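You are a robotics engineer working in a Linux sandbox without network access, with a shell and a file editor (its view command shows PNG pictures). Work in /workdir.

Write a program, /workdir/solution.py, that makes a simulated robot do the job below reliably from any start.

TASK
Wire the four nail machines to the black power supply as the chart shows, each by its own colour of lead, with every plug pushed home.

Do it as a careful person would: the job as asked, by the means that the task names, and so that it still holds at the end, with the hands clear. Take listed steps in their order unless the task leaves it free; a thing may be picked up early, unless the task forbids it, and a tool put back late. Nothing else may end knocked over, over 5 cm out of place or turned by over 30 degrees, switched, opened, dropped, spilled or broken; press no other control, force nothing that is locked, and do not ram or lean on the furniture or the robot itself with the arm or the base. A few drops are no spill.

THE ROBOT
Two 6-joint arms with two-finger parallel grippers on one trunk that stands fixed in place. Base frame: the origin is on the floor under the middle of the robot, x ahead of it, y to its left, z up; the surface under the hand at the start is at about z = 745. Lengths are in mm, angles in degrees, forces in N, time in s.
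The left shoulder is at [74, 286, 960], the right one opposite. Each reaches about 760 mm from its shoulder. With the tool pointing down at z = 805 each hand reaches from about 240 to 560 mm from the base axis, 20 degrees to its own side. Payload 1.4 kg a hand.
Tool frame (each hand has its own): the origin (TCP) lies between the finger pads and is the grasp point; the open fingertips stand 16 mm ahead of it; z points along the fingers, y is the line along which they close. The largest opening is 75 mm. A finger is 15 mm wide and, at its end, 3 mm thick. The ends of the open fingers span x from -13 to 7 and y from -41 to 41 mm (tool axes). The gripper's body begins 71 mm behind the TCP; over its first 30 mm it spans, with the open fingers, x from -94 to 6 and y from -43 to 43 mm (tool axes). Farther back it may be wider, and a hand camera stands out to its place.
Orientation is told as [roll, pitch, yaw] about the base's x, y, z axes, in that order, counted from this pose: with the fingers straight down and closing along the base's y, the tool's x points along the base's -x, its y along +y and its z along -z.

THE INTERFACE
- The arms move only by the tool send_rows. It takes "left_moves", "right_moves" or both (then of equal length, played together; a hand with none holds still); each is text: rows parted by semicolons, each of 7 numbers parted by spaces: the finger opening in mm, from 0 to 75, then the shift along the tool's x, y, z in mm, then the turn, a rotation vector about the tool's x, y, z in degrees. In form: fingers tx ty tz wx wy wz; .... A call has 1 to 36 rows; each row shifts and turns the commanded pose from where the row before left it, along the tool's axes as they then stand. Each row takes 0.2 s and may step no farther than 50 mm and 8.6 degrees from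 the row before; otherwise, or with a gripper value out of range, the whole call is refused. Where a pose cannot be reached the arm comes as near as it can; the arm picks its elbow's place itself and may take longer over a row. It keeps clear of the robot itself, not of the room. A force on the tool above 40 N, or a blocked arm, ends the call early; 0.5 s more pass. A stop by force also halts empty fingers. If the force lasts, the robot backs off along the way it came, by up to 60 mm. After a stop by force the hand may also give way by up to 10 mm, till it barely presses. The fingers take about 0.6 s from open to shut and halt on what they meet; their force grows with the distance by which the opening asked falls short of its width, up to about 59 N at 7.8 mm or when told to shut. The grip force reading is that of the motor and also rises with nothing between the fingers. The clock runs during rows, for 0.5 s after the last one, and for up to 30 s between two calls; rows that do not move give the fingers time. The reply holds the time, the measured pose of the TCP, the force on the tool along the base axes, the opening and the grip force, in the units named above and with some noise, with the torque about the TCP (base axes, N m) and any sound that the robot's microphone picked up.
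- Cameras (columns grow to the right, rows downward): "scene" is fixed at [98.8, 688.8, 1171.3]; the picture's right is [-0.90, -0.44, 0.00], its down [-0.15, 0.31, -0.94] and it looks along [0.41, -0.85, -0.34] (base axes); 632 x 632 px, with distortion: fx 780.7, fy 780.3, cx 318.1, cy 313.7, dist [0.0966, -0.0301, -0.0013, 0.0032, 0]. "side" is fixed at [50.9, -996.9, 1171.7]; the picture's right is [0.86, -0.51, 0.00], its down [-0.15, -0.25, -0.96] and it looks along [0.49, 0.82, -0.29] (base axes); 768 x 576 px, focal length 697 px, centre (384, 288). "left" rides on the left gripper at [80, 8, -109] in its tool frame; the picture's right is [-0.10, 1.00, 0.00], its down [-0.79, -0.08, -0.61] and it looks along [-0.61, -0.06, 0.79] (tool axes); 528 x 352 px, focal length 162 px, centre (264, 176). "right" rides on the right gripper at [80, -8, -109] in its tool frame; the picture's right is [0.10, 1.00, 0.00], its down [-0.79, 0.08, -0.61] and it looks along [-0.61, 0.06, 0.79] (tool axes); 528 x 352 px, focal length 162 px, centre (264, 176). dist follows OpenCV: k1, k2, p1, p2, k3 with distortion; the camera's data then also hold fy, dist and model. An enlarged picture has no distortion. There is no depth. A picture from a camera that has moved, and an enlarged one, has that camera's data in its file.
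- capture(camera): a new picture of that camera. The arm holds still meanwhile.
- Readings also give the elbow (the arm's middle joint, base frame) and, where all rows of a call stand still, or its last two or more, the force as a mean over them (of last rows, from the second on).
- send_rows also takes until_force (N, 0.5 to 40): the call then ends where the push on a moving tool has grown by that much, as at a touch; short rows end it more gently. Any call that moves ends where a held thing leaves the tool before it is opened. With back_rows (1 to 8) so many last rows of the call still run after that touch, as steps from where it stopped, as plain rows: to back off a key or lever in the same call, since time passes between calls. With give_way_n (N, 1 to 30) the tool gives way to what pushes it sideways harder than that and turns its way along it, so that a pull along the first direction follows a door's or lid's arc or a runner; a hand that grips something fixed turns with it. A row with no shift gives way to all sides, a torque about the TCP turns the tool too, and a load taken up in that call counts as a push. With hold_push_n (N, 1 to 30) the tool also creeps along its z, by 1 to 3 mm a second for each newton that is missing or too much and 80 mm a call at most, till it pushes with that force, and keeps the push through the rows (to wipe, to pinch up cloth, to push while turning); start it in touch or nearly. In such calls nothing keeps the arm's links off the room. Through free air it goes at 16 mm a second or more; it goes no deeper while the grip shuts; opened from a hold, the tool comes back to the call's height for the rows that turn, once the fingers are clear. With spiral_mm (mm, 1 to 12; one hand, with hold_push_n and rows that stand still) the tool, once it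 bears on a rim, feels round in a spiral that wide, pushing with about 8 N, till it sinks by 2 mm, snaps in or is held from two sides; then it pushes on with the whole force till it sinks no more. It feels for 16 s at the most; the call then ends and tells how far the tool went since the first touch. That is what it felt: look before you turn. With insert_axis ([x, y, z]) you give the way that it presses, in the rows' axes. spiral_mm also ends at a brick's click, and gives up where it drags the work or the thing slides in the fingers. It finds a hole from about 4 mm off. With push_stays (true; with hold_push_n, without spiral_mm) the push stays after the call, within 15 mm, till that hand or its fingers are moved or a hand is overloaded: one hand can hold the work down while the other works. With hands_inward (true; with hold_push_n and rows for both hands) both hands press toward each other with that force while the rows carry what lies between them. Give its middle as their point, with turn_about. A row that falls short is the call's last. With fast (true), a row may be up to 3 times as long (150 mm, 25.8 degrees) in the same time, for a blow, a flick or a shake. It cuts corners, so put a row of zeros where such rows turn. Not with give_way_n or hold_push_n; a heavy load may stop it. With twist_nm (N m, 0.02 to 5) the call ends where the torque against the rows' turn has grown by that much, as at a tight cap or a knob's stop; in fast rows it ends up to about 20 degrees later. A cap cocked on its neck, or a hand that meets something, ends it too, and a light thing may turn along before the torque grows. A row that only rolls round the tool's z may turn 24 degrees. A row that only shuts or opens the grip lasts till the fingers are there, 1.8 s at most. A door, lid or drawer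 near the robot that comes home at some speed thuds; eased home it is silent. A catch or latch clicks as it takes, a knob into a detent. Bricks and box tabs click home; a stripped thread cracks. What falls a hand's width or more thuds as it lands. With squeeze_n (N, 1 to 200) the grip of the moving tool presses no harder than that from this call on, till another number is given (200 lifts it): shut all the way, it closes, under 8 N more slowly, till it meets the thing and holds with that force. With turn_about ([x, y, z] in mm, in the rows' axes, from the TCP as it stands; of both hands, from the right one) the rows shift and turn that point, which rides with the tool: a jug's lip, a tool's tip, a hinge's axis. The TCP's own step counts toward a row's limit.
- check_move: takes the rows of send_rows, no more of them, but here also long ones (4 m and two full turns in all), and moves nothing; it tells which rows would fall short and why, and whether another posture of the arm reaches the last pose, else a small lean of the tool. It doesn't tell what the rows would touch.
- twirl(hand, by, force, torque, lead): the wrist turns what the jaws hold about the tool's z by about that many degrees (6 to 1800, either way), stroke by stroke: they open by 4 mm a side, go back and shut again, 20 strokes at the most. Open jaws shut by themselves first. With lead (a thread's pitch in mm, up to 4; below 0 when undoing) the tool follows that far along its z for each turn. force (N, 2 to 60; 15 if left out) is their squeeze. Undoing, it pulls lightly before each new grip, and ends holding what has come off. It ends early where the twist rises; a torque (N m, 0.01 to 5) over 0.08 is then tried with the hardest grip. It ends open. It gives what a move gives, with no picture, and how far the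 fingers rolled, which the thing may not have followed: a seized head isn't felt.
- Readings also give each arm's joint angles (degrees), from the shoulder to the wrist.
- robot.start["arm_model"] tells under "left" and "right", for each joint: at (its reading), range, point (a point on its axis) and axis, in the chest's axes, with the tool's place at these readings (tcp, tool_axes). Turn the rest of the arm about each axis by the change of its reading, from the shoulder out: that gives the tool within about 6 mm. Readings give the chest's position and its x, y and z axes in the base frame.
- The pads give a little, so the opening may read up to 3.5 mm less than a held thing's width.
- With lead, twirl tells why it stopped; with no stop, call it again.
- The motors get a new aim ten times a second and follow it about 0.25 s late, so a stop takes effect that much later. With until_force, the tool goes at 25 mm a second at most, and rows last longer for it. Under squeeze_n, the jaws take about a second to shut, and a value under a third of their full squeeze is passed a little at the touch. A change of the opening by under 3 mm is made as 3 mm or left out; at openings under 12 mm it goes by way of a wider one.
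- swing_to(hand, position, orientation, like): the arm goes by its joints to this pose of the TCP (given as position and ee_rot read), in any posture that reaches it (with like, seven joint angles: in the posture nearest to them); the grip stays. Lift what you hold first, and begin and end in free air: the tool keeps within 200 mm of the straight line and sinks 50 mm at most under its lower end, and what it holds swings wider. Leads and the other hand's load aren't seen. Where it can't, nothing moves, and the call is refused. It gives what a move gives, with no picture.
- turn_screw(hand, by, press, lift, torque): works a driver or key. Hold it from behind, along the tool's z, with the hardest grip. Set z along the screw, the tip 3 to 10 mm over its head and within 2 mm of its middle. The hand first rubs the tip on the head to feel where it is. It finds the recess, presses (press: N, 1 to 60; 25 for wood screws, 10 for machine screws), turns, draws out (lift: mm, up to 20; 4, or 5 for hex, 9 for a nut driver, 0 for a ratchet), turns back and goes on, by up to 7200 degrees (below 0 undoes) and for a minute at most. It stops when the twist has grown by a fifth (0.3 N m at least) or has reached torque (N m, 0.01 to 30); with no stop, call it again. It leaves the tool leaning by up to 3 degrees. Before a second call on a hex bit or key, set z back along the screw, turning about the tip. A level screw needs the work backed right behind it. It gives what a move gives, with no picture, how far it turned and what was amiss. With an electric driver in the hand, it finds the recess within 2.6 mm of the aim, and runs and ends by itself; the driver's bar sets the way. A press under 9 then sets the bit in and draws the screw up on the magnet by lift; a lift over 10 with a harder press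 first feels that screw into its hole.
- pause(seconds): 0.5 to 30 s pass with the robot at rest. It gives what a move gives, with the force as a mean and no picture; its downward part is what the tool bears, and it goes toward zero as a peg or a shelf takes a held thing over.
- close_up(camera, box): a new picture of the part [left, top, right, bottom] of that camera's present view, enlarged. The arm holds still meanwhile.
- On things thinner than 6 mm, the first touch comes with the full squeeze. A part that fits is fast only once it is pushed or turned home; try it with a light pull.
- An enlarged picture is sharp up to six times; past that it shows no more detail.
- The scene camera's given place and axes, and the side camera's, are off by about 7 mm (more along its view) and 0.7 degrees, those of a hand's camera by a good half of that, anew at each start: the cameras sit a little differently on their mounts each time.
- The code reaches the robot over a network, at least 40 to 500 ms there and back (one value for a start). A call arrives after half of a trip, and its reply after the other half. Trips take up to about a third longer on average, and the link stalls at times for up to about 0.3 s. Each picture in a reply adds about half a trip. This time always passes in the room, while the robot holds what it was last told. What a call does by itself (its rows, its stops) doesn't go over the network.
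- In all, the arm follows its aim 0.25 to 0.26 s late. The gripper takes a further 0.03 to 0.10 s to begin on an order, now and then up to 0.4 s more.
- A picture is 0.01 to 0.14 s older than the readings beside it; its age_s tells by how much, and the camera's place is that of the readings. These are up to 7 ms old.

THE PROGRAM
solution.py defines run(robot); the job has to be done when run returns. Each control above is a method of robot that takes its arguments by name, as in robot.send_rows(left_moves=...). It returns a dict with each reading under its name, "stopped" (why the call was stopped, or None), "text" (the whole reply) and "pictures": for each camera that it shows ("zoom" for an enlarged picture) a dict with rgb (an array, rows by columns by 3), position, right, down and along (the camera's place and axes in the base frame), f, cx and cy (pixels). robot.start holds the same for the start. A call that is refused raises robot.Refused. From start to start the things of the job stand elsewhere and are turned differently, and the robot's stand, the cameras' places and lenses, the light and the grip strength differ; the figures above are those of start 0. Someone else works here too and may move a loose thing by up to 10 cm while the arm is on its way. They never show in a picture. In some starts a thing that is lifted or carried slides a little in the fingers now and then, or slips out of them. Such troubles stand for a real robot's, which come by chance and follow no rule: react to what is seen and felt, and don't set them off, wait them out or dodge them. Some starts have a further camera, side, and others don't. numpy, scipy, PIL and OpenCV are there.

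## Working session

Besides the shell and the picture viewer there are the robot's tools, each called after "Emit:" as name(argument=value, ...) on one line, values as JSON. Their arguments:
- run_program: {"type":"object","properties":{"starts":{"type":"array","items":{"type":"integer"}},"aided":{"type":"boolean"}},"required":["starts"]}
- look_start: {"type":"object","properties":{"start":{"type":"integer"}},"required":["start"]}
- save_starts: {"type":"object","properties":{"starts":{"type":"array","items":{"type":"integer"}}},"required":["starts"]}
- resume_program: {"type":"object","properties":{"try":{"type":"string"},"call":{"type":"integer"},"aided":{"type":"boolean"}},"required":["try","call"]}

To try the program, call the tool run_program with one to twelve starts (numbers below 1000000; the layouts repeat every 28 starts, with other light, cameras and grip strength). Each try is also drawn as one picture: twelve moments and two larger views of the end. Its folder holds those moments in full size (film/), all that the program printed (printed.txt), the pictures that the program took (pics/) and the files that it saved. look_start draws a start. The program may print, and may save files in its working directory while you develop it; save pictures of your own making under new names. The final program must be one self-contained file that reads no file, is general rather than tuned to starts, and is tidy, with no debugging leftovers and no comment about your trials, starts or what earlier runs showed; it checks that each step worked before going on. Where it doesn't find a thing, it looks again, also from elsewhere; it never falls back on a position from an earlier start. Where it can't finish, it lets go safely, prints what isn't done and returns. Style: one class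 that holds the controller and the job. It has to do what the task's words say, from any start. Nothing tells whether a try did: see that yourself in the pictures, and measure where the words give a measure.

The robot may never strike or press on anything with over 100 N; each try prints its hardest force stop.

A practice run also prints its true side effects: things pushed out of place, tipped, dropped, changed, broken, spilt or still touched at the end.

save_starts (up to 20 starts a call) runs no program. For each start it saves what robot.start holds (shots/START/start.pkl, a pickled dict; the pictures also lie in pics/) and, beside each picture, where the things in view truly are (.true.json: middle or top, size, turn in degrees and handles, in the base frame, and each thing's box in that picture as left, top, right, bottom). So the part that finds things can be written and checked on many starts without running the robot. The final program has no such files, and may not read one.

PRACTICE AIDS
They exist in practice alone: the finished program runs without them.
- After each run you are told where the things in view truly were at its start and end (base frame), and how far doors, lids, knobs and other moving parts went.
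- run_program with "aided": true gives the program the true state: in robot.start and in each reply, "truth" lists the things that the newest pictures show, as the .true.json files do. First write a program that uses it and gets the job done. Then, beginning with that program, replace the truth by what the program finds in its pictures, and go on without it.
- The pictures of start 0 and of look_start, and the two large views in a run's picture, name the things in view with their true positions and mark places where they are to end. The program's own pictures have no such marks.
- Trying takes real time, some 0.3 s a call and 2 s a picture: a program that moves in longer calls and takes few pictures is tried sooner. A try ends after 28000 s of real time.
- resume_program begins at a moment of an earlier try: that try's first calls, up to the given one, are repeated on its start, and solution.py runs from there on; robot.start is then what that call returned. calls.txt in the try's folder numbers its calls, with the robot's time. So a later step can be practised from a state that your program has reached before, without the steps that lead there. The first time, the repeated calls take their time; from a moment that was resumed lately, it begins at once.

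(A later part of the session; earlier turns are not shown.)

View /workdir/tmp/m1.png

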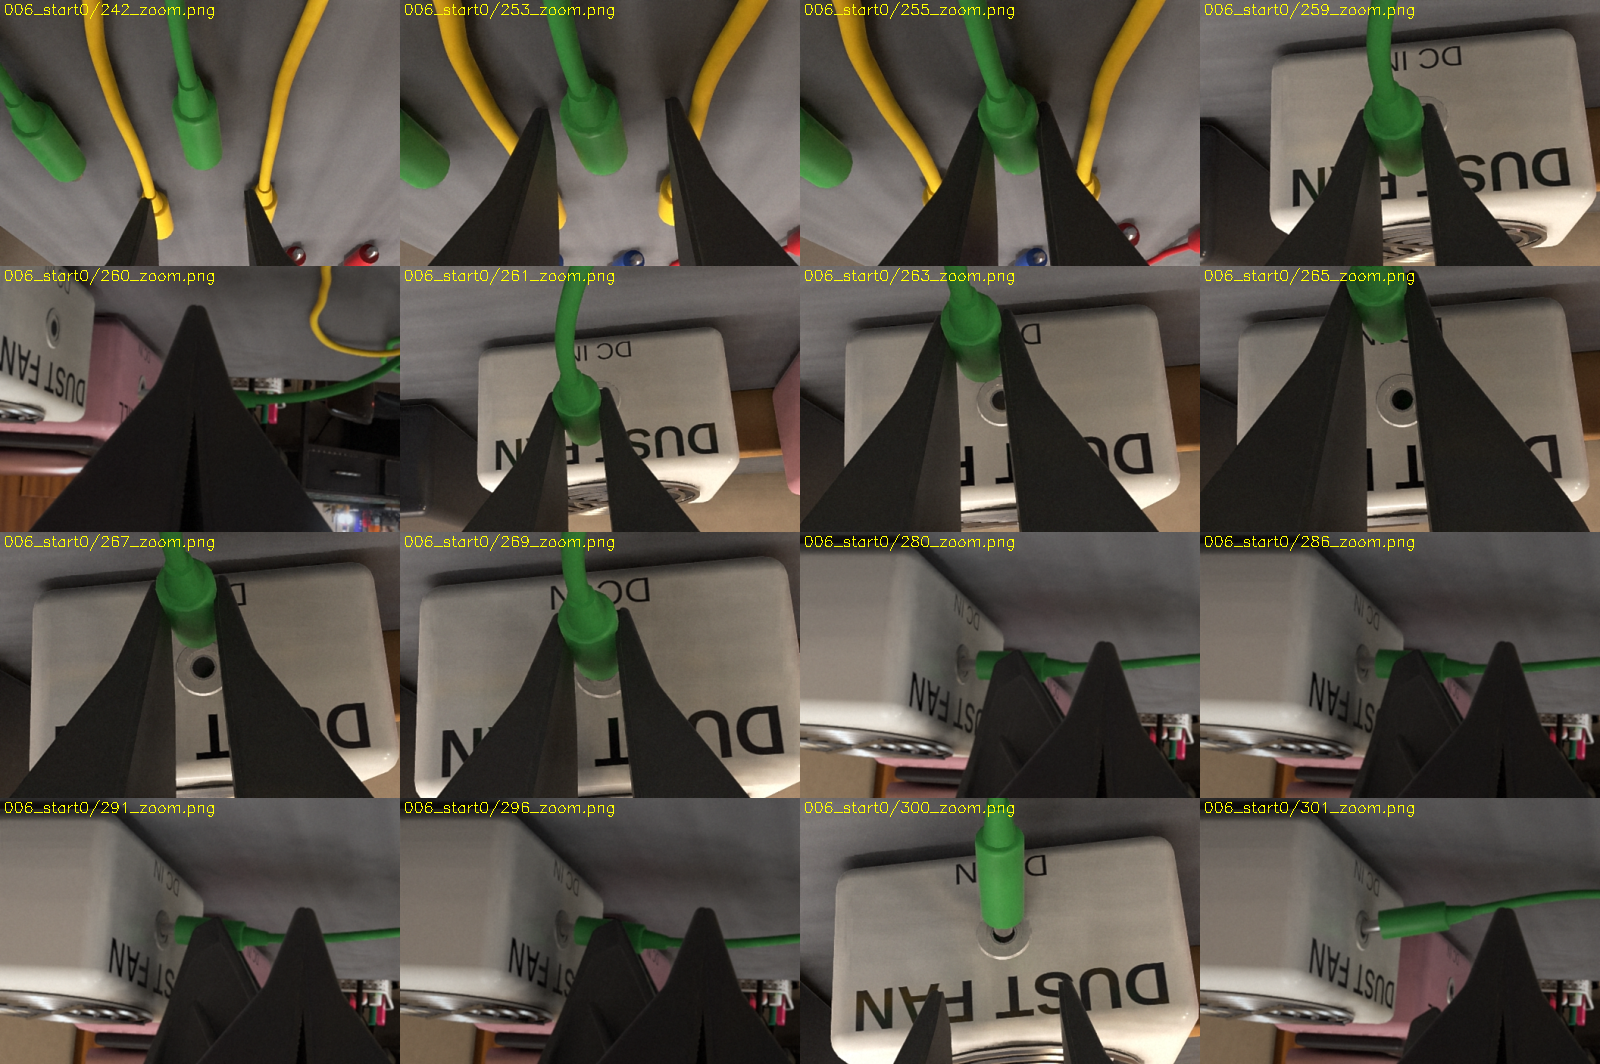

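```bash
cd /workdir && ls && ls runs dev src && wc -l src/*.py && cat src/00_head.py
```

```text
__pycache__
build.sh
dev
pics
runs
shots
solution.py
src
start0
tmp
dev:
base.py
col.py
e2.py
geo.py
kfit.py
kfit2.py
mont.py
reach.py
rec.py
replay.py
sfm.py
t1.py
t2.py
t3.py
x.py

runs:
003_start0
004_start0
004_start4
004_start9
005_start0
005_start1
005_start4
006_start0

src:
00_head.py
10_arm.py
20_survey.py
30_plugs.py
90_end.py
  187 src/00_head.py
  197 src/10_arm.py
  312 src/20_survey.py
  104 src/30_plugs.py
    3 src/90_end.py
  803 total
"""Wire the four nail machines to the power supply as the chart shows.

Lengths are in mm and poses are 4x4 matrices. The job is worked out in the bench
frame: the base frame, levelled and shifted so that the bench top is z = 0.
"""
from itertools import combinations, permutations, product
from types import SimpleNamespace as Record

import cv2
import numpy as np
from scipy import ndimage, sparse
from scipy.spatial.transform import Rotation

UP = np.array([0.0, 0.0, 1.0])
TOOL_DOWN = np.diag([-1.0, 1.0, -1.0])
JOINTS = [0, 1, 3, 4, 5, 6]  # the readings that belong to real joints
BENCH_GUESS = 745.0

# Paints: hue, its tolerance, least and greatest saturation.
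LEADS = {"red": (358, 13, 0.5, 1.0), "green": (122, 28, 0.33, 1.0),
         "yellow": (47, 13, 0.52, 1.0), "blue": (223, 16, 0.42, 1.0)}
MACHINES = {"nail drill": (352, 20, 0.17, 0.5), "wax warmer": (282, 32, 0.15, 0.6),
            "brush cleaner": (172, 24, 0.2, 0.75)}
WHITE_MACHINE, SUPPLY = "dust fan", "power supply"

# A plug is measured from its shoulder, where the metal barrel leaves the body.
PLUG_RADIUS = 6.0
BARREL = 9.0
BODY = ((0.0, 6.0), (-28.0, 6.0))  # (place along the axis, radius)
RELIEF = ((-28.0, 4.1), (-38.0, 2.8))
SOCKET_HEIGHT = 34.0
SOCKET_RADII = (3.2, 5.4, 8.8, 11.5)  # hole, gap, metal ring, surrounding face
# Blocks behind a socket: half their width, from and to which depth, height.
MACHINE_SIZE = ((55, 1, 110, 66), (45, 8, 85, 106))
OUTLET_SIZE = ((32, 1, 220, 66),)
PLUGGED_SIZE = ((6, -45, 0, 41),)

TILT = 35.0  # lean of the hand that keeps its body off the machines
GRIP_BACK = 22.0  # from the TCP forward to the shoulder of a held plug
FINGER_TIP = np.array([[6.0, 0.0, 16.0], [-7.0, 0.0, 16.0]])
# Balls (x, y, z, radius) in tool axes that cover the fingers, the gripper's body, the wrist and the camera.
HAND = np.array([(x, side * y, z, r) for side in (-1, 1) for x, y, z, r in (
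    (3, 13, 13, 3), (-5, 13, 13, 3), (-22, 18, -8, 4), (-42, 24, -31, 5), (-78, 30, -53, 6), (0, 20, -25, 6),
    (0, 30, -55, 6), (-84, 34, -80, 11), (-44, 34, -80, 11), (-4, 34, -80, 11), (-44, 0, -125, 33),
    (-44, 0, -170, 42), (35, 4, -120, 9), (87, 6, -118, 20))], float)


def unit(v):
    return v / np.linalg.norm(v, axis=-1, keepdims=True)


def turn(vector):
    return cv2.Rodrigues(np.asarray(vector, float))[0]


def turn_of(matrix):
    return Rotation.from_matrix(matrix).as_rotvec()


def pose(rotation, position):
    result = np.eye(4)
    result[:3, :3], result[:3, 3] = rotation, position
    return result


def inverse(frame):
    return pose(frame[:3, :3].T, -frame[:3, :3].T @ frame[:3, 3])


def apply(frame, points):
    return points @ frame[:3, :3].T + frame[:3, 3]


def shifted(frame, shift):
    return pose(frame[:3, :3], frame[:3, 3] + shift)


def heading(yaw):
    return np.array([np.cos(np.radians(yaw)), np.sin(np.radians(yaw)), 0.0])


def yaw_of(vector):
    return np.degrees(np.arctan2(vector[1], vector[0]))


def wrap(angle):
    return (angle + 180) % 360 - 180


def attitude(yaw, tilt, roll=0.0):
    """Tool axes that face yaw, the fingers leaning forward by tilt and sideways by roll."""
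    yaw, tilt, roll = np.radians([yaw, tilt, roll])
    return turn([0, 0, yaw]) @ turn([roll, 0, 0]) @ turn([0, -tilt, 0]) @ TOOL_DOWN


def difference(goal, frame):
    """The shift and the rotation vector that lead from frame to goal."""
    return goal[:3, 3] - frame[:3, 3], turn_of(goal[:3, :3] @ frame[:3, :3].T)


def line(start, goal, step, angle=7.0):
    """Evenly spaced poses after start, up to goal."""
    shift, spin = difference(goal, start)
    count = int(np.ceil(max(1, np.linalg.norm(shift) / step, np.degrees(np.linalg.norm(spin)) / angle)))
    return [pose(turn(spin * k) @ start[:3, :3], start[:3, 3] + shift * k)
            for k in np.arange(1, count + 1) / count]


def project(view, points):
    """Pixel (column, row) of points; what lies behind the camera falls far outside."""
    local = (points - view.camera[:3, 3]) @ view.camera[:3, :3]
    return local[..., :2] / np.maximum(local[..., 2:], 1.0) * view.f + view.centre


def sight(view, pixels):
    """Directions of pixels in the camera's own axes."""
    flat = (np.asarray(pixels, float) - view.centre) / view.f
    return unit(np.concatenate([flat, np.ones_like(flat[..., :1])], axis=-1))


def sample(image, pixels):
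    return cv2.remap(image, pixels.astype(np.float32), None, cv2.INTER_LINEAR)


def in_sight(view, pixels):
    """Which pixels lie in the picture and clear of the camera's own gripper."""
    x, y = np.moveaxis((pixels - view.centre) / view.f, -1, 0)
    hand = (y > -0.22) & (np.abs(x) < np.minimum(0.65 * (y + 0.3), 0.6) + view.opening / 280)
    return ~hand & (pixels >= 0).all(-1) & (pixels <= np.array(view.rgb.shape[1::-1]) - 1).all(-1)


def grid(origin, across, down, columns, rows):
    """Points of a plane, laid out like a picture."""
    return origin + np.multiply.outer(rows, down)[:, None] + np.multiply.outer(columns, across)[None]


def meeting(origins, directions):
    """The point nearest to some rays."""
    normal = np.eye(3) - directions[:, :, None] * directions[:, None, :]
    return np.linalg.lstsq(normal.sum(0), np.einsum("nij,nj->i", normal, origins), rcond=None)[0]


def crossings(origins, rays, height, within):
    """Points near a height in which three or more rays meet, the best supported first."""
    origins, rays, support, places = np.array(origins), np.array(rays), [], []
    for pair in map(list, combinations(range(len(rays)), 2)):
        if rays[pair[0]] @ rays[pair[1]] < 0.97:
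            point = meeting(origins[pair], rays[pair])
            if abs(point[2] - height) < within:
                support.append(np.linalg.norm(np.cross(point - origins, rays), axis=1) < 1.8)
    support = np.array(support)
    while len(support) and support.sum(1).max() >= 3:
        best = support[support.sum(1).argmax()].copy()
        point = meeting(origins[best], rays[best])
        if (rays[best] @ rays[best].T).min() < 0.97:
            places.append(point)
        support &= ~best & (np.linalg.norm(np.cross(point - origins, rays), axis=1) > 5)
    return places


def painted(rgb, paint):
    """Where a picture shows a paint."""
    hue, tolerance, least, greatest = paint
    h, s, v = np.moveaxis(cv2.cvtColor(rgb.astype(np.float32) / 255, cv2.COLOR_RGB2HSV), -1, 0)
    return (np.abs(wrap(h - hue)) < tolerance) & (s >= least) & (s <= greatest) & (s * v > 0.06)


def strength(rgb, paint):
    """How much of a paint each pixel holds; grey, white and black hold none."""
    h, s, v = np.moveaxis(cv2.cvtColor(rgb.astype(np.float32) / 255, cv2.COLOR_RGB2HSV), -1, 0)
    return s * v * np.exp(-0.5 * (wrap(h - paint[0]) / paint[1]) ** 2) * np.minimum(1, s / paint[2])


def summit(values, index):
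    """The place of a sampled peak, to a fraction of a sample."""
    if not 0 < index < len(values) - 1:
        return float(index)
    before, top, after = values[index - 1:index + 2]
    return index + 0.5 * (after - before) / max(2 * top - before - after, 1e-9)


def likeness(a, b):
    """Normalised correlation."""
    a, b = a - a.mean(), b - b.mean()
    return float((a * b).sum() / (np.sqrt((a * a).sum() * (b * b).sum()) + 1e-9))
```

```bash
cd /workdir && cat src/10_arm.py
```

```text
class Wirer:
    """The controller of both arms and the wiring job."""

    # What an arm's readings miss: six joint zeros, the camera's shift and turn on its mount,
    # the sag of the shoulder and of two wrist joints per mm of lever, and the first joint's play.
    ERROR_MEAN = np.r_[np.zeros(12), 1.8e-5, 9e-5, 14e-5, 0.002]
    ERROR_SPREAD = np.r_[0.02, 0.012, 0.012, [0.05] * 3, 3, 3, 6, [0.005] * 3, 0.6e-5, 3e-5, 5e-5, 0.0006]

    def __init__(self, robot):
        self.robot = robot
        self.level = pose(np.eye(3), -BENCH_GUESS * UP)
        self.arms = [self.make_arm("left", 1), self.make_arm("right", -1)]
        self.views, self.links = [], []
        self.inlets, self.outlets = [], []
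        self.row = None
        self.take(robot.start)
        for arm in self.arms:
            arm.aim = arm.read

    # ---- arm model

    def make_arm(self, name, side):
        start = self.robot.start
        model = start["arm_model"][name]
        chest = pose(np.array(start["chest axes"]).T, start["chest position"])
        tool = pose(turn(turn_of(np.array(model["tool_axes"]).T)), model["tcp"])
        angles = np.radians(model["at"])[JOINTS]
        picture = start["pictures"][name]
        return Record(
            name=name, side=side, rest=angles, rest_tool=chest @ tool, angles=angles,
            limits=np.radians(model["range"])[JOINTS],
            points=apply(chest, np.array(model["point"])[JOINTS]),
            axes=unit(np.array(model["axis"])[JOINTS] @ chest[:3, :3].T),
            mount=inverse(self.reading(start, name)) @ self.camera_of(picture),
            f=picture["f"], size=np.array(picture["rgb"].shape[1::-1]), gains=np.ones(3),
            error=self.ERROR_MEAN.copy(), play=0.0, opening=start[name + "_gripper_width"], held=None)

    @staticmethod
    def reading(reply, name):
        rotation = Rotation.from_euler("xyz", reply[name + "_ee_rot"], degrees=True).as_matrix()
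        return pose(rotation @ TOOL_DOWN, reply[name + "_position"])

    @staticmethod
    def camera_of(picture):
        axes = np.c_[picture["right"], picture["down"], picture["along"]]
        return pose(turn(turn_of(axes)), picture["position"])

    @staticmethod
    def chain(arm, angles):
        """The tool's pose and each joint's point and axis at these angles (base frame)."""
        rotation, shift = np.eye(3), np.zeros(3)
        points, axes = np.empty((6, 3)), np.empty((6, 3))
        for k in range(6):
            points[k], axes[k] = rotation @ arm.points[k] + shift, rotation @ arm.axes[k]
            rotation = rotation @ turn(arm.axes[k] * (angles[k] - arm.rest[k]))
            shift = points[k] - rotation @ arm.points[k]
        return pose(rotation, shift) @ arm.rest_tool, points, axes

    def solve(self, arm, goal):
        """True joint angles for a pose of the tool, or None where it is too far."""
        goal = inverse(self.level) @ goal
        bearing = yaw_of(apply(goal, np.array([-44.0, 0, -166])) - arm.points[0])
        sense = np.sign(arm.axes[0, 2])
        angles = np.radians([sense * bearing, 45, 80, 40, 90, sense * wrap(bearing - yaw_of(-goal[:3, 0]))])
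        for _ in range(16):
            tool, points, axes = self.chain(arm, angles)
            shift, spin = difference(goal, tool)
            miss = np.r_[shift, 200 * spin]
            if np.abs(miss).max() < 0.2:
                return angles
            slope = np.vstack([np.cross(axes, tool[:3, 3] - points).T, 200 * axes.T])
            step = np.linalg.solve(slope.T @ slope + 25 * np.eye(6), slope.T @ miss)
            angles = angles + step * min(1.0, 0.6 / np.abs(step).max())
        return None

    def reach(self, arm, goal):
        """Degrees that the tightest joint has left at a pose; negative where it is out of reach."""
        angles = self.solve(arm, goal)
        if angles is None:
            return -90.0
        room = np.minimum(angles - arm.limits[:, 0], arm.limits[:, 1] - angles) - np.abs(arm.error[:6])
        return min(np.degrees(room).min(), np.degrees(angles[2]) - 28)

    def correction(self, arm, angles, play, error):
        """The motion from where the motors read the hand to where it truly is (base frame)."""
        tool, points, axes = self.chain(arm, angles)
        lever = np.sum(np.cross(points[5] + 25 * tool[:3, 2] - points, -UP) * axes, axis=1)
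        true = angles + error[:6]
        true[[1, 3, 4]] += error[12:15] * lever[[1, 3, 4]]
        true[0] += error[15] * play
        return self.chain(arm, true)[0] @ inverse(tool)

    def tool(self, arm):
        return self.level @ self.correction(arm, arm.angles, arm.play, arm.error) @ arm.read

    def as_read(self, arm, goal):
        """What the motors have to read for the tool to be truly at goal."""
        angles = self.solve(arm, goal)
        angles = arm.angles if angles is None else angles - arm.error[:6]
        return inverse(self.level @ self.correction(arm, angles, arm.play, arm.error)) @ goal

    def take(self, reply):
        """Keep the readings of a reply."""
        for arm in self.arms:
            angles = np.radians(reply[arm.name + "_joint angles"])[JOINTS]
            arm.play = np.clip(arm.play - (angles[0] - arm.angles[0]) / self.ERROR_MEAN[15], -1, 1)
            arm.angles, arm.read = angles, self.reading(reply, arm.name)
            arm.width = reply[arm.name + "_gripper_width"]
            arm.force = np.array(reply[arm.name + "_contact_force"])

    def other(self, arm):
        return self.arms[arm is self.arms[0]]

    # ---- motion

    def send(self, arm, aims, **options):
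        """Lead the commanded pose through some aims; False if the robot stopped early."""
        for first in range(0, len(aims), 36):
            rows = []
            for aim in aims[first:first + 36]:
                step = inverse(arm.aim) @ aim
                numbers = [arm.opening, *step[:3, 3], *np.degrees(turn_of(step[:3, :3]))]
                rows.append(" ".join(f"{number:.3f}" for number in numbers))
                arm.aim = aim
            reply = self.robot.send_rows(**{arm.name + "_moves": "; ".join(rows)}, **options)
            self.take(reply)
            if reply["stopped"]:
                arm.aim = arm.read
                return False
        return True

    def move(self, arm, goals, step=30.0, **options):
        """Go along straight lines through poses of the tool."""
        aims = [arm.aim]
        for goal in goals:
            aims += line(aims[-1], self.as_read(arm, goal), step, 8.0)
        return self.send(arm, aims[1:] + aims[-1:], **options)

    def nudge(self, arm, shift, spin=np.zeros(3), step=5.0, **options):
        """Shift and turn the commanded pose from where it is."""
        back = self.level[:3, :3].T
        aim = pose(turn(back @ spin) @ arm.aim[:3, :3], arm.aim[:3, 3] + back @ shift)
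        return self.send(arm, line(arm.aim, aim, step), **options)

    def settle(self, arm, goal, within, tries=4):
        """Work off what the soft joints leave between the tool and goal."""
        for _ in range(tries):
            shift, spin = difference(goal, self.tool(arm))
            if np.linalg.norm(shift) < within:
                return
            self.nudge(arm, 0.8 * shift, 0.8 * spin)

    def grip(self, arm, opening, rows=1):
        arm.opening = opening
        self.send(arm, [arm.aim] * rows)

    def clearance(self, goal, spare=None):
        """The hand's least distance from the machines, the supply and their plugs, but for that in spare."""
        centres, least = apply(goal, HAND[:, :3]), 99.0
        for socket in self.inlets + self.outlets:
            if np.linalg.norm(socket.centre - goal[:3, 3]) < 330:
                depth = (centres - socket.centre) @ socket.axis
                across = np.abs((centres - socket.centre) @ np.cross(socket.axis, UP))
                for half, front, back, top in socket.size + PLUGGED_SIZE * bool(socket.plug and socket is not spare):
                    out = np.array([across - half, np.maximum(front - depth, depth - back), centres[:, 2] - top])
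                    least = min(least, np.min(np.linalg.norm(np.maximum(out, 0), axis=0) - HAND[:, 3]))
        return least

    def swing(self, arm, start, goal):
        """Poses on the straight line from start to goal, turning the way that the wrist can."""
        first, last = self.solve(arm, start), self.solve(arm, goal)
        if first is None or last is None:
            return line(start, goal, 40, 16)
        count = int(max(np.degrees(np.abs(last - first).max()) / 15, np.linalg.norm((goal - start)[:3, 3]) / 55)) + 1
        return [pose((self.level @ self.chain(arm, first + k * (last - first))[0])[:3, :3],
                     (start + k * (goal - start))[:3, 3]) for k in np.arange(1, count + 1) / count]

    def travel(self, arm, goal):
        """Go to a pose by the lowest way that the arm can follow clear of the station."""
        start, routes = self.tool(arm), []
        for height, retreat in product((75, 110, 150), (0, 50, 100)):
            back = -retreat * self.row.ahead if self.row else 0
            ends = [shifted(end, max(0, height - end[2, 3]) * UP + back * (self.clearance(end) < 60))
                    for end in (start, goal)]
            route = [ends[0], *self.swing(arm, *ends), goal]
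            flaw = max(max(0, 15 - self.clearance(stop)) + max(0, -self.reach(arm, stop)) / 10 for stop in route[:-1])
            routes.append((flaw, len(routes), route))
            if flaw == 0:
                break
        route = min(routes)[2]
        return self.move(arm, [b for a, b in zip([start] + route, route) if np.abs(a - b).max() > 0.01 or b is goal])

    def park(self, arm):
        goal = pose(attitude(0, 5), [260, 420 * arm.side, 230])
        if np.linalg.norm((self.tool(arm) - goal)[:3, 3]) > 30:
            self.travel(arm, goal)
```

```bash
cd /workdir && cat src/20_survey.py
```

```text
    # ---- pictures and self-calibration

    def look(self, arm, at=None, zoom=1.0):
        """A picture of the hand's camera, enlarged about a point if one is given."""
        view = Record(arm=arm, angles=arm.angles, play=arm.play, opening=arm.width, read=arm.read @ arm.mount,
                      f=arm.f, centre=arm.size / 2)
        if at is None:
            reply = self.robot.capture(camera=arm.name)
        else:
            self.locate(view)
            half = arm.size / zoom / 2
            middle = np.clip(project(view, at), half, arm.size - half)
            box = [int(round(edge)) for edge in np.r_[middle - half, middle + half]]
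            reply = self.robot.close_up(camera=arm.name, box=box)
        picture = reply["pictures"][arm.name if at is None else "zoom"]
        view.rgb = np.clip(picture["rgb"] * arm.gains, 0, 255).astype(np.uint8)
        view.f, view.centre = picture["f"], np.array([picture["cx"], picture["cy"]]) - 0.5
        view.read = self.camera_of(picture)
        self.locate(view)
        return view

    def locate(self, view):
        """Work out where the tool and the camera truly were for a view."""
        arm, error = view.arm, view.arm.error
        view.tool = self.level @ self.correction(arm, view.angles, view.play, error) @ view.read @ inverse(arm.mount)
        view.camera = view.tool @ pose(turn(error[9:12]) @ arm.mount[:3, :3], arm.mount[:3, 3] + error[6:9])

    def remember(self, view):
        """Add a view to the survey and link its features with those of the earlier ones."""
        rows, columns = np.indices(view.rgb.shape[:2])
        mask = in_sight(view, np.dstack([columns, rows])).astype(np.uint8)
        sift = cv2.SIFT_create(nfeatures=800, contrastThreshold=0.015)
        spots, keys = sift.detectAndCompute(cv2.cvtColor(view.rgb, cv2.COLOR_RGB2GRAY), mask)
        if len(spots) < 20:
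            return
        view.keys = np.sqrt(keys / keys.sum(1, keepdims=True))
        view.rays = sight(view, np.array([spot.pt for spot in spots]) - 0.25)
        view.first = sum(len(earlier.rays) for earlier in self.views)
        self.links += [self.match(view, earlier) + [view.first, earlier.first] for earlier in self.views]
        self.views.append(view)

    @staticmethod
    def match(first, second):
        """Pairs of features in which two views see the same things."""
        alike = first.keys @ second.keys.T
        best = alike.argmax(1)
        runner_up, winner = (1 - np.partition(alike, -2, axis=1)[:, -2:]).T
        keep = np.flatnonzero((winner < 0.64 * runner_up) & (alike.argmax(0)[best] == np.arange(len(best))))
        pairs = np.c_[keep, best[keep]]
        if len(pairs) < 18:
            return pairs[:0]
        a, b = first.rays[pairs[:, 0]], second.rays[pairs[:, 1]]
        _, fits = cv2.findEssentialMat(a[:, :2] / a[:, 2:], b[:, :2] / b[:, 2:], np.eye(3),
                                       cv2.USAC_DEFAULT, 0.99, 0.004)
        return pairs[:0] if fits is None or np.count_nonzero(fits) < 16 else pairs[fits.ravel() > 0]

    def tracks(self):
        """Features that were seen from three or more places: (thing, view, ray) of each sighting."""
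        links, rays = np.concatenate(self.links), np.concatenate([view.rays for view in self.views])
        owner = np.repeat(np.arange(len(self.views)), [len(view.rays) for view in self.views])
        graph = sparse.coo_matrix((np.ones(len(links)), links.T), shape=(len(rays),) * 2)
        thing = sparse.csgraph.connected_components(graph, directed=False)[1]
        stand = np.unique([view.angles for view in self.views], axis=0, return_inverse=True)[1].ravel()
        views, stands = (np.bincount(np.unique(np.c_[thing, by], axis=0)[:, 0]) for by in (owner, stand[owner]))
        keep = ((stands >= 3) & (views == np.bincount(thing)))[thing]
        return np.unique(thing[keep], return_inverse=True)[1], owner[keep], rays[keep]

    def calibrate(self):
        """Choose both arms' errors so that the rays to each feature meet; False if they still miss."""
        thing, owner, rays = self.tracks()
        if len(thing) < 200:
            return False
        member = sparse.csr_matrix((np.ones(len(thing)), (thing, np.arange(len(thing)))))
        weights = np.ones((len(thing), 1))

        def misses(guess):
            for arm, part in zip(self.arms, guess.reshape(2, -1)):
                arm.error = self.ERROR_MEAN + part * self.ERROR_SPREAD
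            for view in self.views:
                self.locate(view)
            cameras = np.array([view.camera for view in self.views])[owner]
            eyes, lines = cameras[:, :3, 3], np.einsum("nij,nj->ni", cameras[:, :3, :3], rays)
            normal = (np.eye(3) * (1 + 1e-8) - lines[:, :, None] * lines[:, None, :]) * weights[:, None] ** 2
            points = np.linalg.solve((member @ normal.reshape(-1, 9)).reshape(-1, 3, 3),
                                     (member @ np.einsum("nij,nj->ni", normal, eyes))[..., None])[..., 0]
            return np.cross(lines, unit(points[thing] - eyes))

        guess = np.concatenate([(arm.error - self.ERROR_MEAN) / self.ERROR_SPREAD for arm in self.arms])
        for scale in (0.05, 0.02, 0.01, 0.005, 0.003, 0.003, 0.002, 0.002, 0.002, 0.002):
            weights = 1 / (1 + np.sum(misses(guess) ** 2, 1, keepdims=True) / (2 * scale) ** 2) / (3 * scale)
            miss = (misses(guess) * weights).ravel()
            slope = np.array([(misses(guess + 1e-4 * step) * weights).ravel() - miss
                              for step in np.eye(len(guess))]) / 1e-4
            guess = guess - np.linalg.solve(slope @ slope.T + np.eye(len(guess)), slope @ miss + guess)
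        self.dbg = np.sqrt(np.diag(np.linalg.inv(slope @ slope.T + np.eye(len(guess))))), len(thing), np.median(np.linalg.norm(misses(guess), axis=1))
        return np.median(np.linalg.norm(misses(guess), axis=1)) < 0.005

    # ---- the station

    def overview(self, higher):
        """Look over the bench from high up, in many postures of each arm."""
        postures = [(300, 330, 230, 0, 5, 0), (330, 380, 200, 40, 25, -15), (370, 300, 180, -55, 30, 10),
                    (380, 180, 170, 30, 35, 15), (340, 130, 170, -90, 20, -15), (390, 130, 170, -10, 0, 0),
                    (330, 200, 180, -20, 25, -28), (350, 280, 170, -10, 30, 28), (380, 330, 170, -5, 0, 0)]
        for arm in self.arms:
            arm.opening = 0
            self.move(arm, [pose(attitude(0, 5), [300, 330 * arm.side, 230])])
        for arm in self.arms:
            for x, y, z, yaw, tilt, roll in postures:
                goal = pose(attitude(yaw * arm.side, tilt, roll * arm.side), [x, y * arm.side, z + higher])
                if self.reach(arm, goal) > 0:
                    self.move(arm, [goal])
                    self.remember(self.look(arm))

    def balance(self):
        """Take each camera's colour cast out, by the grey of the bench."""
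        points = grid(np.zeros(3), heading(0), heading(90), np.arange(320, 480, 8), np.arange(-300, 500, 8))
        for arm in self.arms:
            views = [view for view in self.views if view.arm is arm]
            seen = np.concatenate([sample(v.rgb, project(v, points))[in_sight(v, project(v, points))] for v in views])
            seen = seen[(seen.max(1) > 50) & (seen.min(1) > 0.7 * seen.max(1))]
            gains = 1 / np.median(seen / seen.mean(1, keepdims=True), axis=0)
            arm.gains = arm.gains * gains
            for view in views:
                view.rgb = np.clip(view.rgb * gains, 0, 255).astype(np.uint8)

    def find_row(self):
        """The line of the machines' fronts, roughly, from where the views agree on their colours."""
        points = grid(np.zeros(3), heading(0), heading(90), np.arange(0, 900, 6), np.arange(-900, 900, 6))
        shares = []
        for height in (12, 50):
            seen, votes = 3, 0
            for view in self.views:
                pixels = project(view, points + height * UP)
                flat, clear = sample(view.rgb, pixels), in_sight(view, pixels)
                seen = seen + clear
                votes = votes + np.array([painted(flat, paint) & clear for paint in MACHINES.values()])
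            shares.append(ndimage.uniform_filter(votes / seen, (1, 3, 3)))
        shares = ndimage.uniform_filter(np.min(shares, axis=0), (1, 9, 9)).reshape(len(MACHINES), -1)
        if shares.max(1).min() < 0.15:
            return None
        points, places = points.reshape(-1, 3), []
        for share in shares:
            near = np.linalg.norm(points - points[share.argmax()], axis=1) < 90
            places.append(points[near & (share > 0.7 * share.max())].mean(0))
        middle = np.mean(places, axis=0)
        ahead = np.cross(np.linalg.svd(places - middle)[2][0], UP)
        ahead *= np.sign(ahead @ middle)
        right = np.cross(ahead, UP)
        spread = (places - middle) @ right
        self.dbg2 = shares.max(1), np.array(places)[:, :2].ravel()
        return Record(middle=middle + right * (spread.max() + spread.min()) / 2 - 25 * ahead,
                      ahead=ahead, right=right, half=np.ptp(spread) / 2)

    def sweep(self, distance, height):
        """Look at the fronts from close by, all along the row."""
        row = self.row
        for arm in self.arms:
            self.park(self.other(arm))
            for k, along in enumerate(np.linspace(-row.half - 40, row.half + 40, 11) * arm.side):
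                spot = row.middle + along * row.right
                for back, roll in product((distance, distance + 50), (0, 25)):
                    goal = pose(attitude(yaw_of(row.ahead) - 22 * (-1) ** k * arm.side, TILT, -roll * arm.side),
                                spot - back * row.ahead + height * UP)
                    if goal[1, 3] * arm.side > -90 and self.reach(arm, goal) > 3:
                        self.move(arm, [goal])
                        self.remember(self.look(arm))
                        self.remember(self.look(arm, spot + 20 * row.ahead + SOCKET_HEIGHT * UP, 2.2))
                        break

    @staticmethod
    def ringness(patch, scale):
        """How well the rings of a socket explain a face (scale: pixels a mm) about each pixel."""
        reach = np.arange(-int(12 * scale), int(12 * scale) + 1) / scale
        radius = np.hypot(*np.meshgrid(reach, reach))
        discs = [np.clip((edge - radius) * scale + 0.5, 0, 1) for edge in SOCKET_RADII]
        zones = np.diff([0 * radius] + discs, axis=0)
        grey = patch.astype(float).mean(2)
        means = np.array([cv2.filter2D(grey, -1, zone / zone.sum()) for zone in zones])
        shares = zones.sum((1, 2)) / zones.sum()
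        mean = np.tensordot(shares, means, 1)
        variance = cv2.filter2D(grey ** 2, -1, discs[-1] / discs[-1].sum()) - mean ** 2
        return (np.tensordot(shares, means ** 2, 1) - mean ** 2) / (variance + 10) * (means[2] > 1.3 * means[0])

    def rings(self, view, origin, axis, width, height, scale):
        """Socket-like spots about origin on the upright plane across axis, best first: (score, point)."""
        right = np.cross(axis, UP)
        columns, rows = (np.arange(-half - 12, half + 12.01, 1 / scale) for half in (width, height))
        pixels = project(view, grid(origin, right, -UP, columns, rows))
        score = self.ringness(sample(view.rgb, pixels), scale)
        edge = int(12 * scale)
        peaks = (score == ndimage.maximum_filter(score, int(8 * scale))) & (score > 0.4)
        found = [(score[i, j], origin + right * (columns[0] + summit(score[i], j) / scale)
                  - UP * (rows[0] + summit(score[:, j], i) / scale))
                 for i, j in np.argwhere(peaks[edge:-edge, edge:-edge]) + edge]
        return sorted(found, key=lambda spot: -spot[0])

    def find_sockets(self):
        """Places where the rays to socket-like spots in several views meet."""
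        row, origins, rays = self.row, [], []
        for view in self.views:
            eye, spots = view.camera[:3, 3], []
            for depth in (-30, 5, 40, 80, 120):
                foot = row.middle + row.right * ((eye - row.middle) @ row.right) + depth * row.ahead
                spots += self.rings(view, foot + SOCKET_HEIGHT * UP, row.ahead, 220, 30, 1.0)
            own = []
            for score, point in sorted(spots, key=lambda spot: -spot[0]):
                if score > 0.55 and all(np.linalg.norm(unit(point - eye) - ray) > 0.02 for ray in own):
                    own.append(unit(point - eye))
            origins += [eye] * len(own)
            rays += own
        return [place for place in crossings(origins, rays, SOCKET_HEIGHT, 25)
                if abs((place - row.middle) @ row.ahead) < 150]

    def facing(self, point, axis, count):
        """The survey's sharpest views of a spot on a front."""
        def sharpness(view):
            way = point - view.camera[:3, 3]
            return in_sight(view, project(view, point)) * view.f * (unit(way) @ axis) / np.linalg.norm(way)
        return [view for view in sorted(self.views, key=sharpness)[-count:] if sharpness(view) > 0]

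    def front_of(self, place):
        """Whose front a socket is in, by the colour beside it."""
        points = grid(place, self.row.right, UP, np.r_[-28:-13:2, 14:29:2], np.arange(-8, 5, 3))
        colour = np.median([sample(view.rgb, project(view, points)) for view in self.facing(place, self.row.ahead, 4)],
                           axis=(0, 1, 2)).reshape(1, 1, 3)
        names = [name for name, paint in MACHINES.items() if painted(colour, paint).all()]
        self.dbg3.append(colour.ravel())
        return names[0] if names else WHITE_MACHINE if colour.mean() > 85 else SUPPLY

    def front_axis(self, place):
        """The way into a machine: the turn of its front at which all views show its name alike."""
        views = self.facing(place, self.row.ahead, 7)
        yaws, scores = yaw_of(self.row.ahead) + np.arange(-20, 20.1, 1.0), []
        for yaw in yaws:
            points = grid(place + heading(yaw), heading(yaw - 90), UP, np.arange(-48, 48.1), np.arange(10, 29))
            pixels = [project(view, points) for view in views]
            faces = [ndimage.gaussian_gradient_magnitude(sample(view.rgb, p).mean(2), 1) for view, p in zip(views, pixels)]
            if not scores:
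                clear = [ndimage.binary_erosion(in_sight(view, p), iterations=4, border_value=1) for view, p in zip(views, pixels)]
            scores.append(sum(likeness(a[m & n], b[m & n]) * np.mean(m & n)
                              for (a, m), (b, n) in combinations(zip(faces, clear), 2) if (m & n).any()))
        return heading(yaws[0] + summit(scores, int(np.argmax(scores))))

    def level_bench(self, sockets):
        """Tilt and shift the frame so that plugs and sockets lie at their heights; returns that motion."""
        points = [place - SOCKET_HEIGHT * UP for place in sockets]
        height = np.median(points, axis=0)[2]
        self.reframe(pose(np.eye(3), -height * UP))
        points = [point - height * UP for point in points]
        for colour in LEADS:
            seen = [(view.camera[:3, 3], unit(self.middle(plug) - view.camera[:3, 3]))
                    for view in self.views if view.f < 1.1 * view.arm.f
                    for plug in self.spot_plugs(view, colour) if plug.scores[0] > 0.75]
            if seen:
                points += [place - PLUG_RADIUS * UP for place in crossings(*zip(*seen), PLUG_RADIUS, 15)[:2]]
        points = np.array(points)
        middle = points.mean(0) * [1, 1, 0]
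        terms, weights = np.c_[(points - middle)[:, :2], np.ones(len(points))], np.ones(len(points))
        for _ in range(8):
            plane = np.linalg.solve(terms.T * weights @ terms + np.diag([600, 600, 0]), terms.T * weights @ points[:, 2])
            weights = 1 / (1 + (points[:, 2] - terms @ plane) ** 2)
        self.dbg4 = height, np.degrees(plane[:2]), points[:, 2] - terms @ plane
        rotation = turn([-plane[1], plane[0], 0])
        motion = pose(rotation, middle - rotation @ (middle + plane[2] * UP))
        self.reframe(motion)
        return motion @ pose(np.eye(3), -height * UP)

    def reframe(self, motion):
        self.level = motion @ self.level
        for view in self.views:
            self.locate(view)

    def map_station(self):
        """Name the sockets and note the bodies they are in; False unless all eight were found."""
        fronts = {}
        self.dbg3 = []
        for place in self.find_sockets():
            fronts.setdefault(self.front_of(place), []).append(place)
        names = [*MACHINES, WHITE_MACHINE]
        if any(name not in fronts for name in names) or len(fronts.get(SUPPLY, [])) < 4:
            return False
        outlets = sorted(fronts[SUPPLY][:4], key=lambda place: place @ self.row.right)
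        if np.ptp(np.diff(outlets, axis=0), axis=0).max() > 6:
            return False
        places = np.array([fronts[name][0] for name in names] + outlets)
        inlets, outlets = apply(self.level_bench(places), places).reshape(2, 4, 3)
        right = np.linalg.svd((inlets - inlets.mean(0)) * [1, 1, 0])[2][0]
        self.row.right = right * np.sign(right @ self.row.right)
        self.row.ahead, self.row.middle = np.cross(UP, self.row.right), inlets.mean(0) * [1, 1, 0]
        self.inlets = [Record(name=name, centre=place, axis=self.front_axis(place), size=MACHINE_SIZE, plug=None)
                       for name, place in zip(names, inlets)]
        axis = unit(np.cross(UP, [-3, -1, 1, 3] @ outlets))
        self.outlets = [Record(name=f"outlet {k + 1}", centre=place, axis=axis, size=OUTLET_SIZE, plug=None)
                        for k, place in enumerate(outlets)]
        return True

    def survey(self):
        """Calibrate the arms and map the station, looking again from elsewhere if need be."""
        for attempt, (distance, height) in enumerate([(60, 130), (100, 140), (30, 150)]):
            if attempt != 1 or self.row is None:
                self.overview(25 * attempt)
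                if not self.calibrate():
                    continue
                self.balance()
                self.row = self.find_row()
            if self.row is not None:
                self.sweep(distance, height)
                if self.calibrate() and self.map_station():
                    return True
        return False
```

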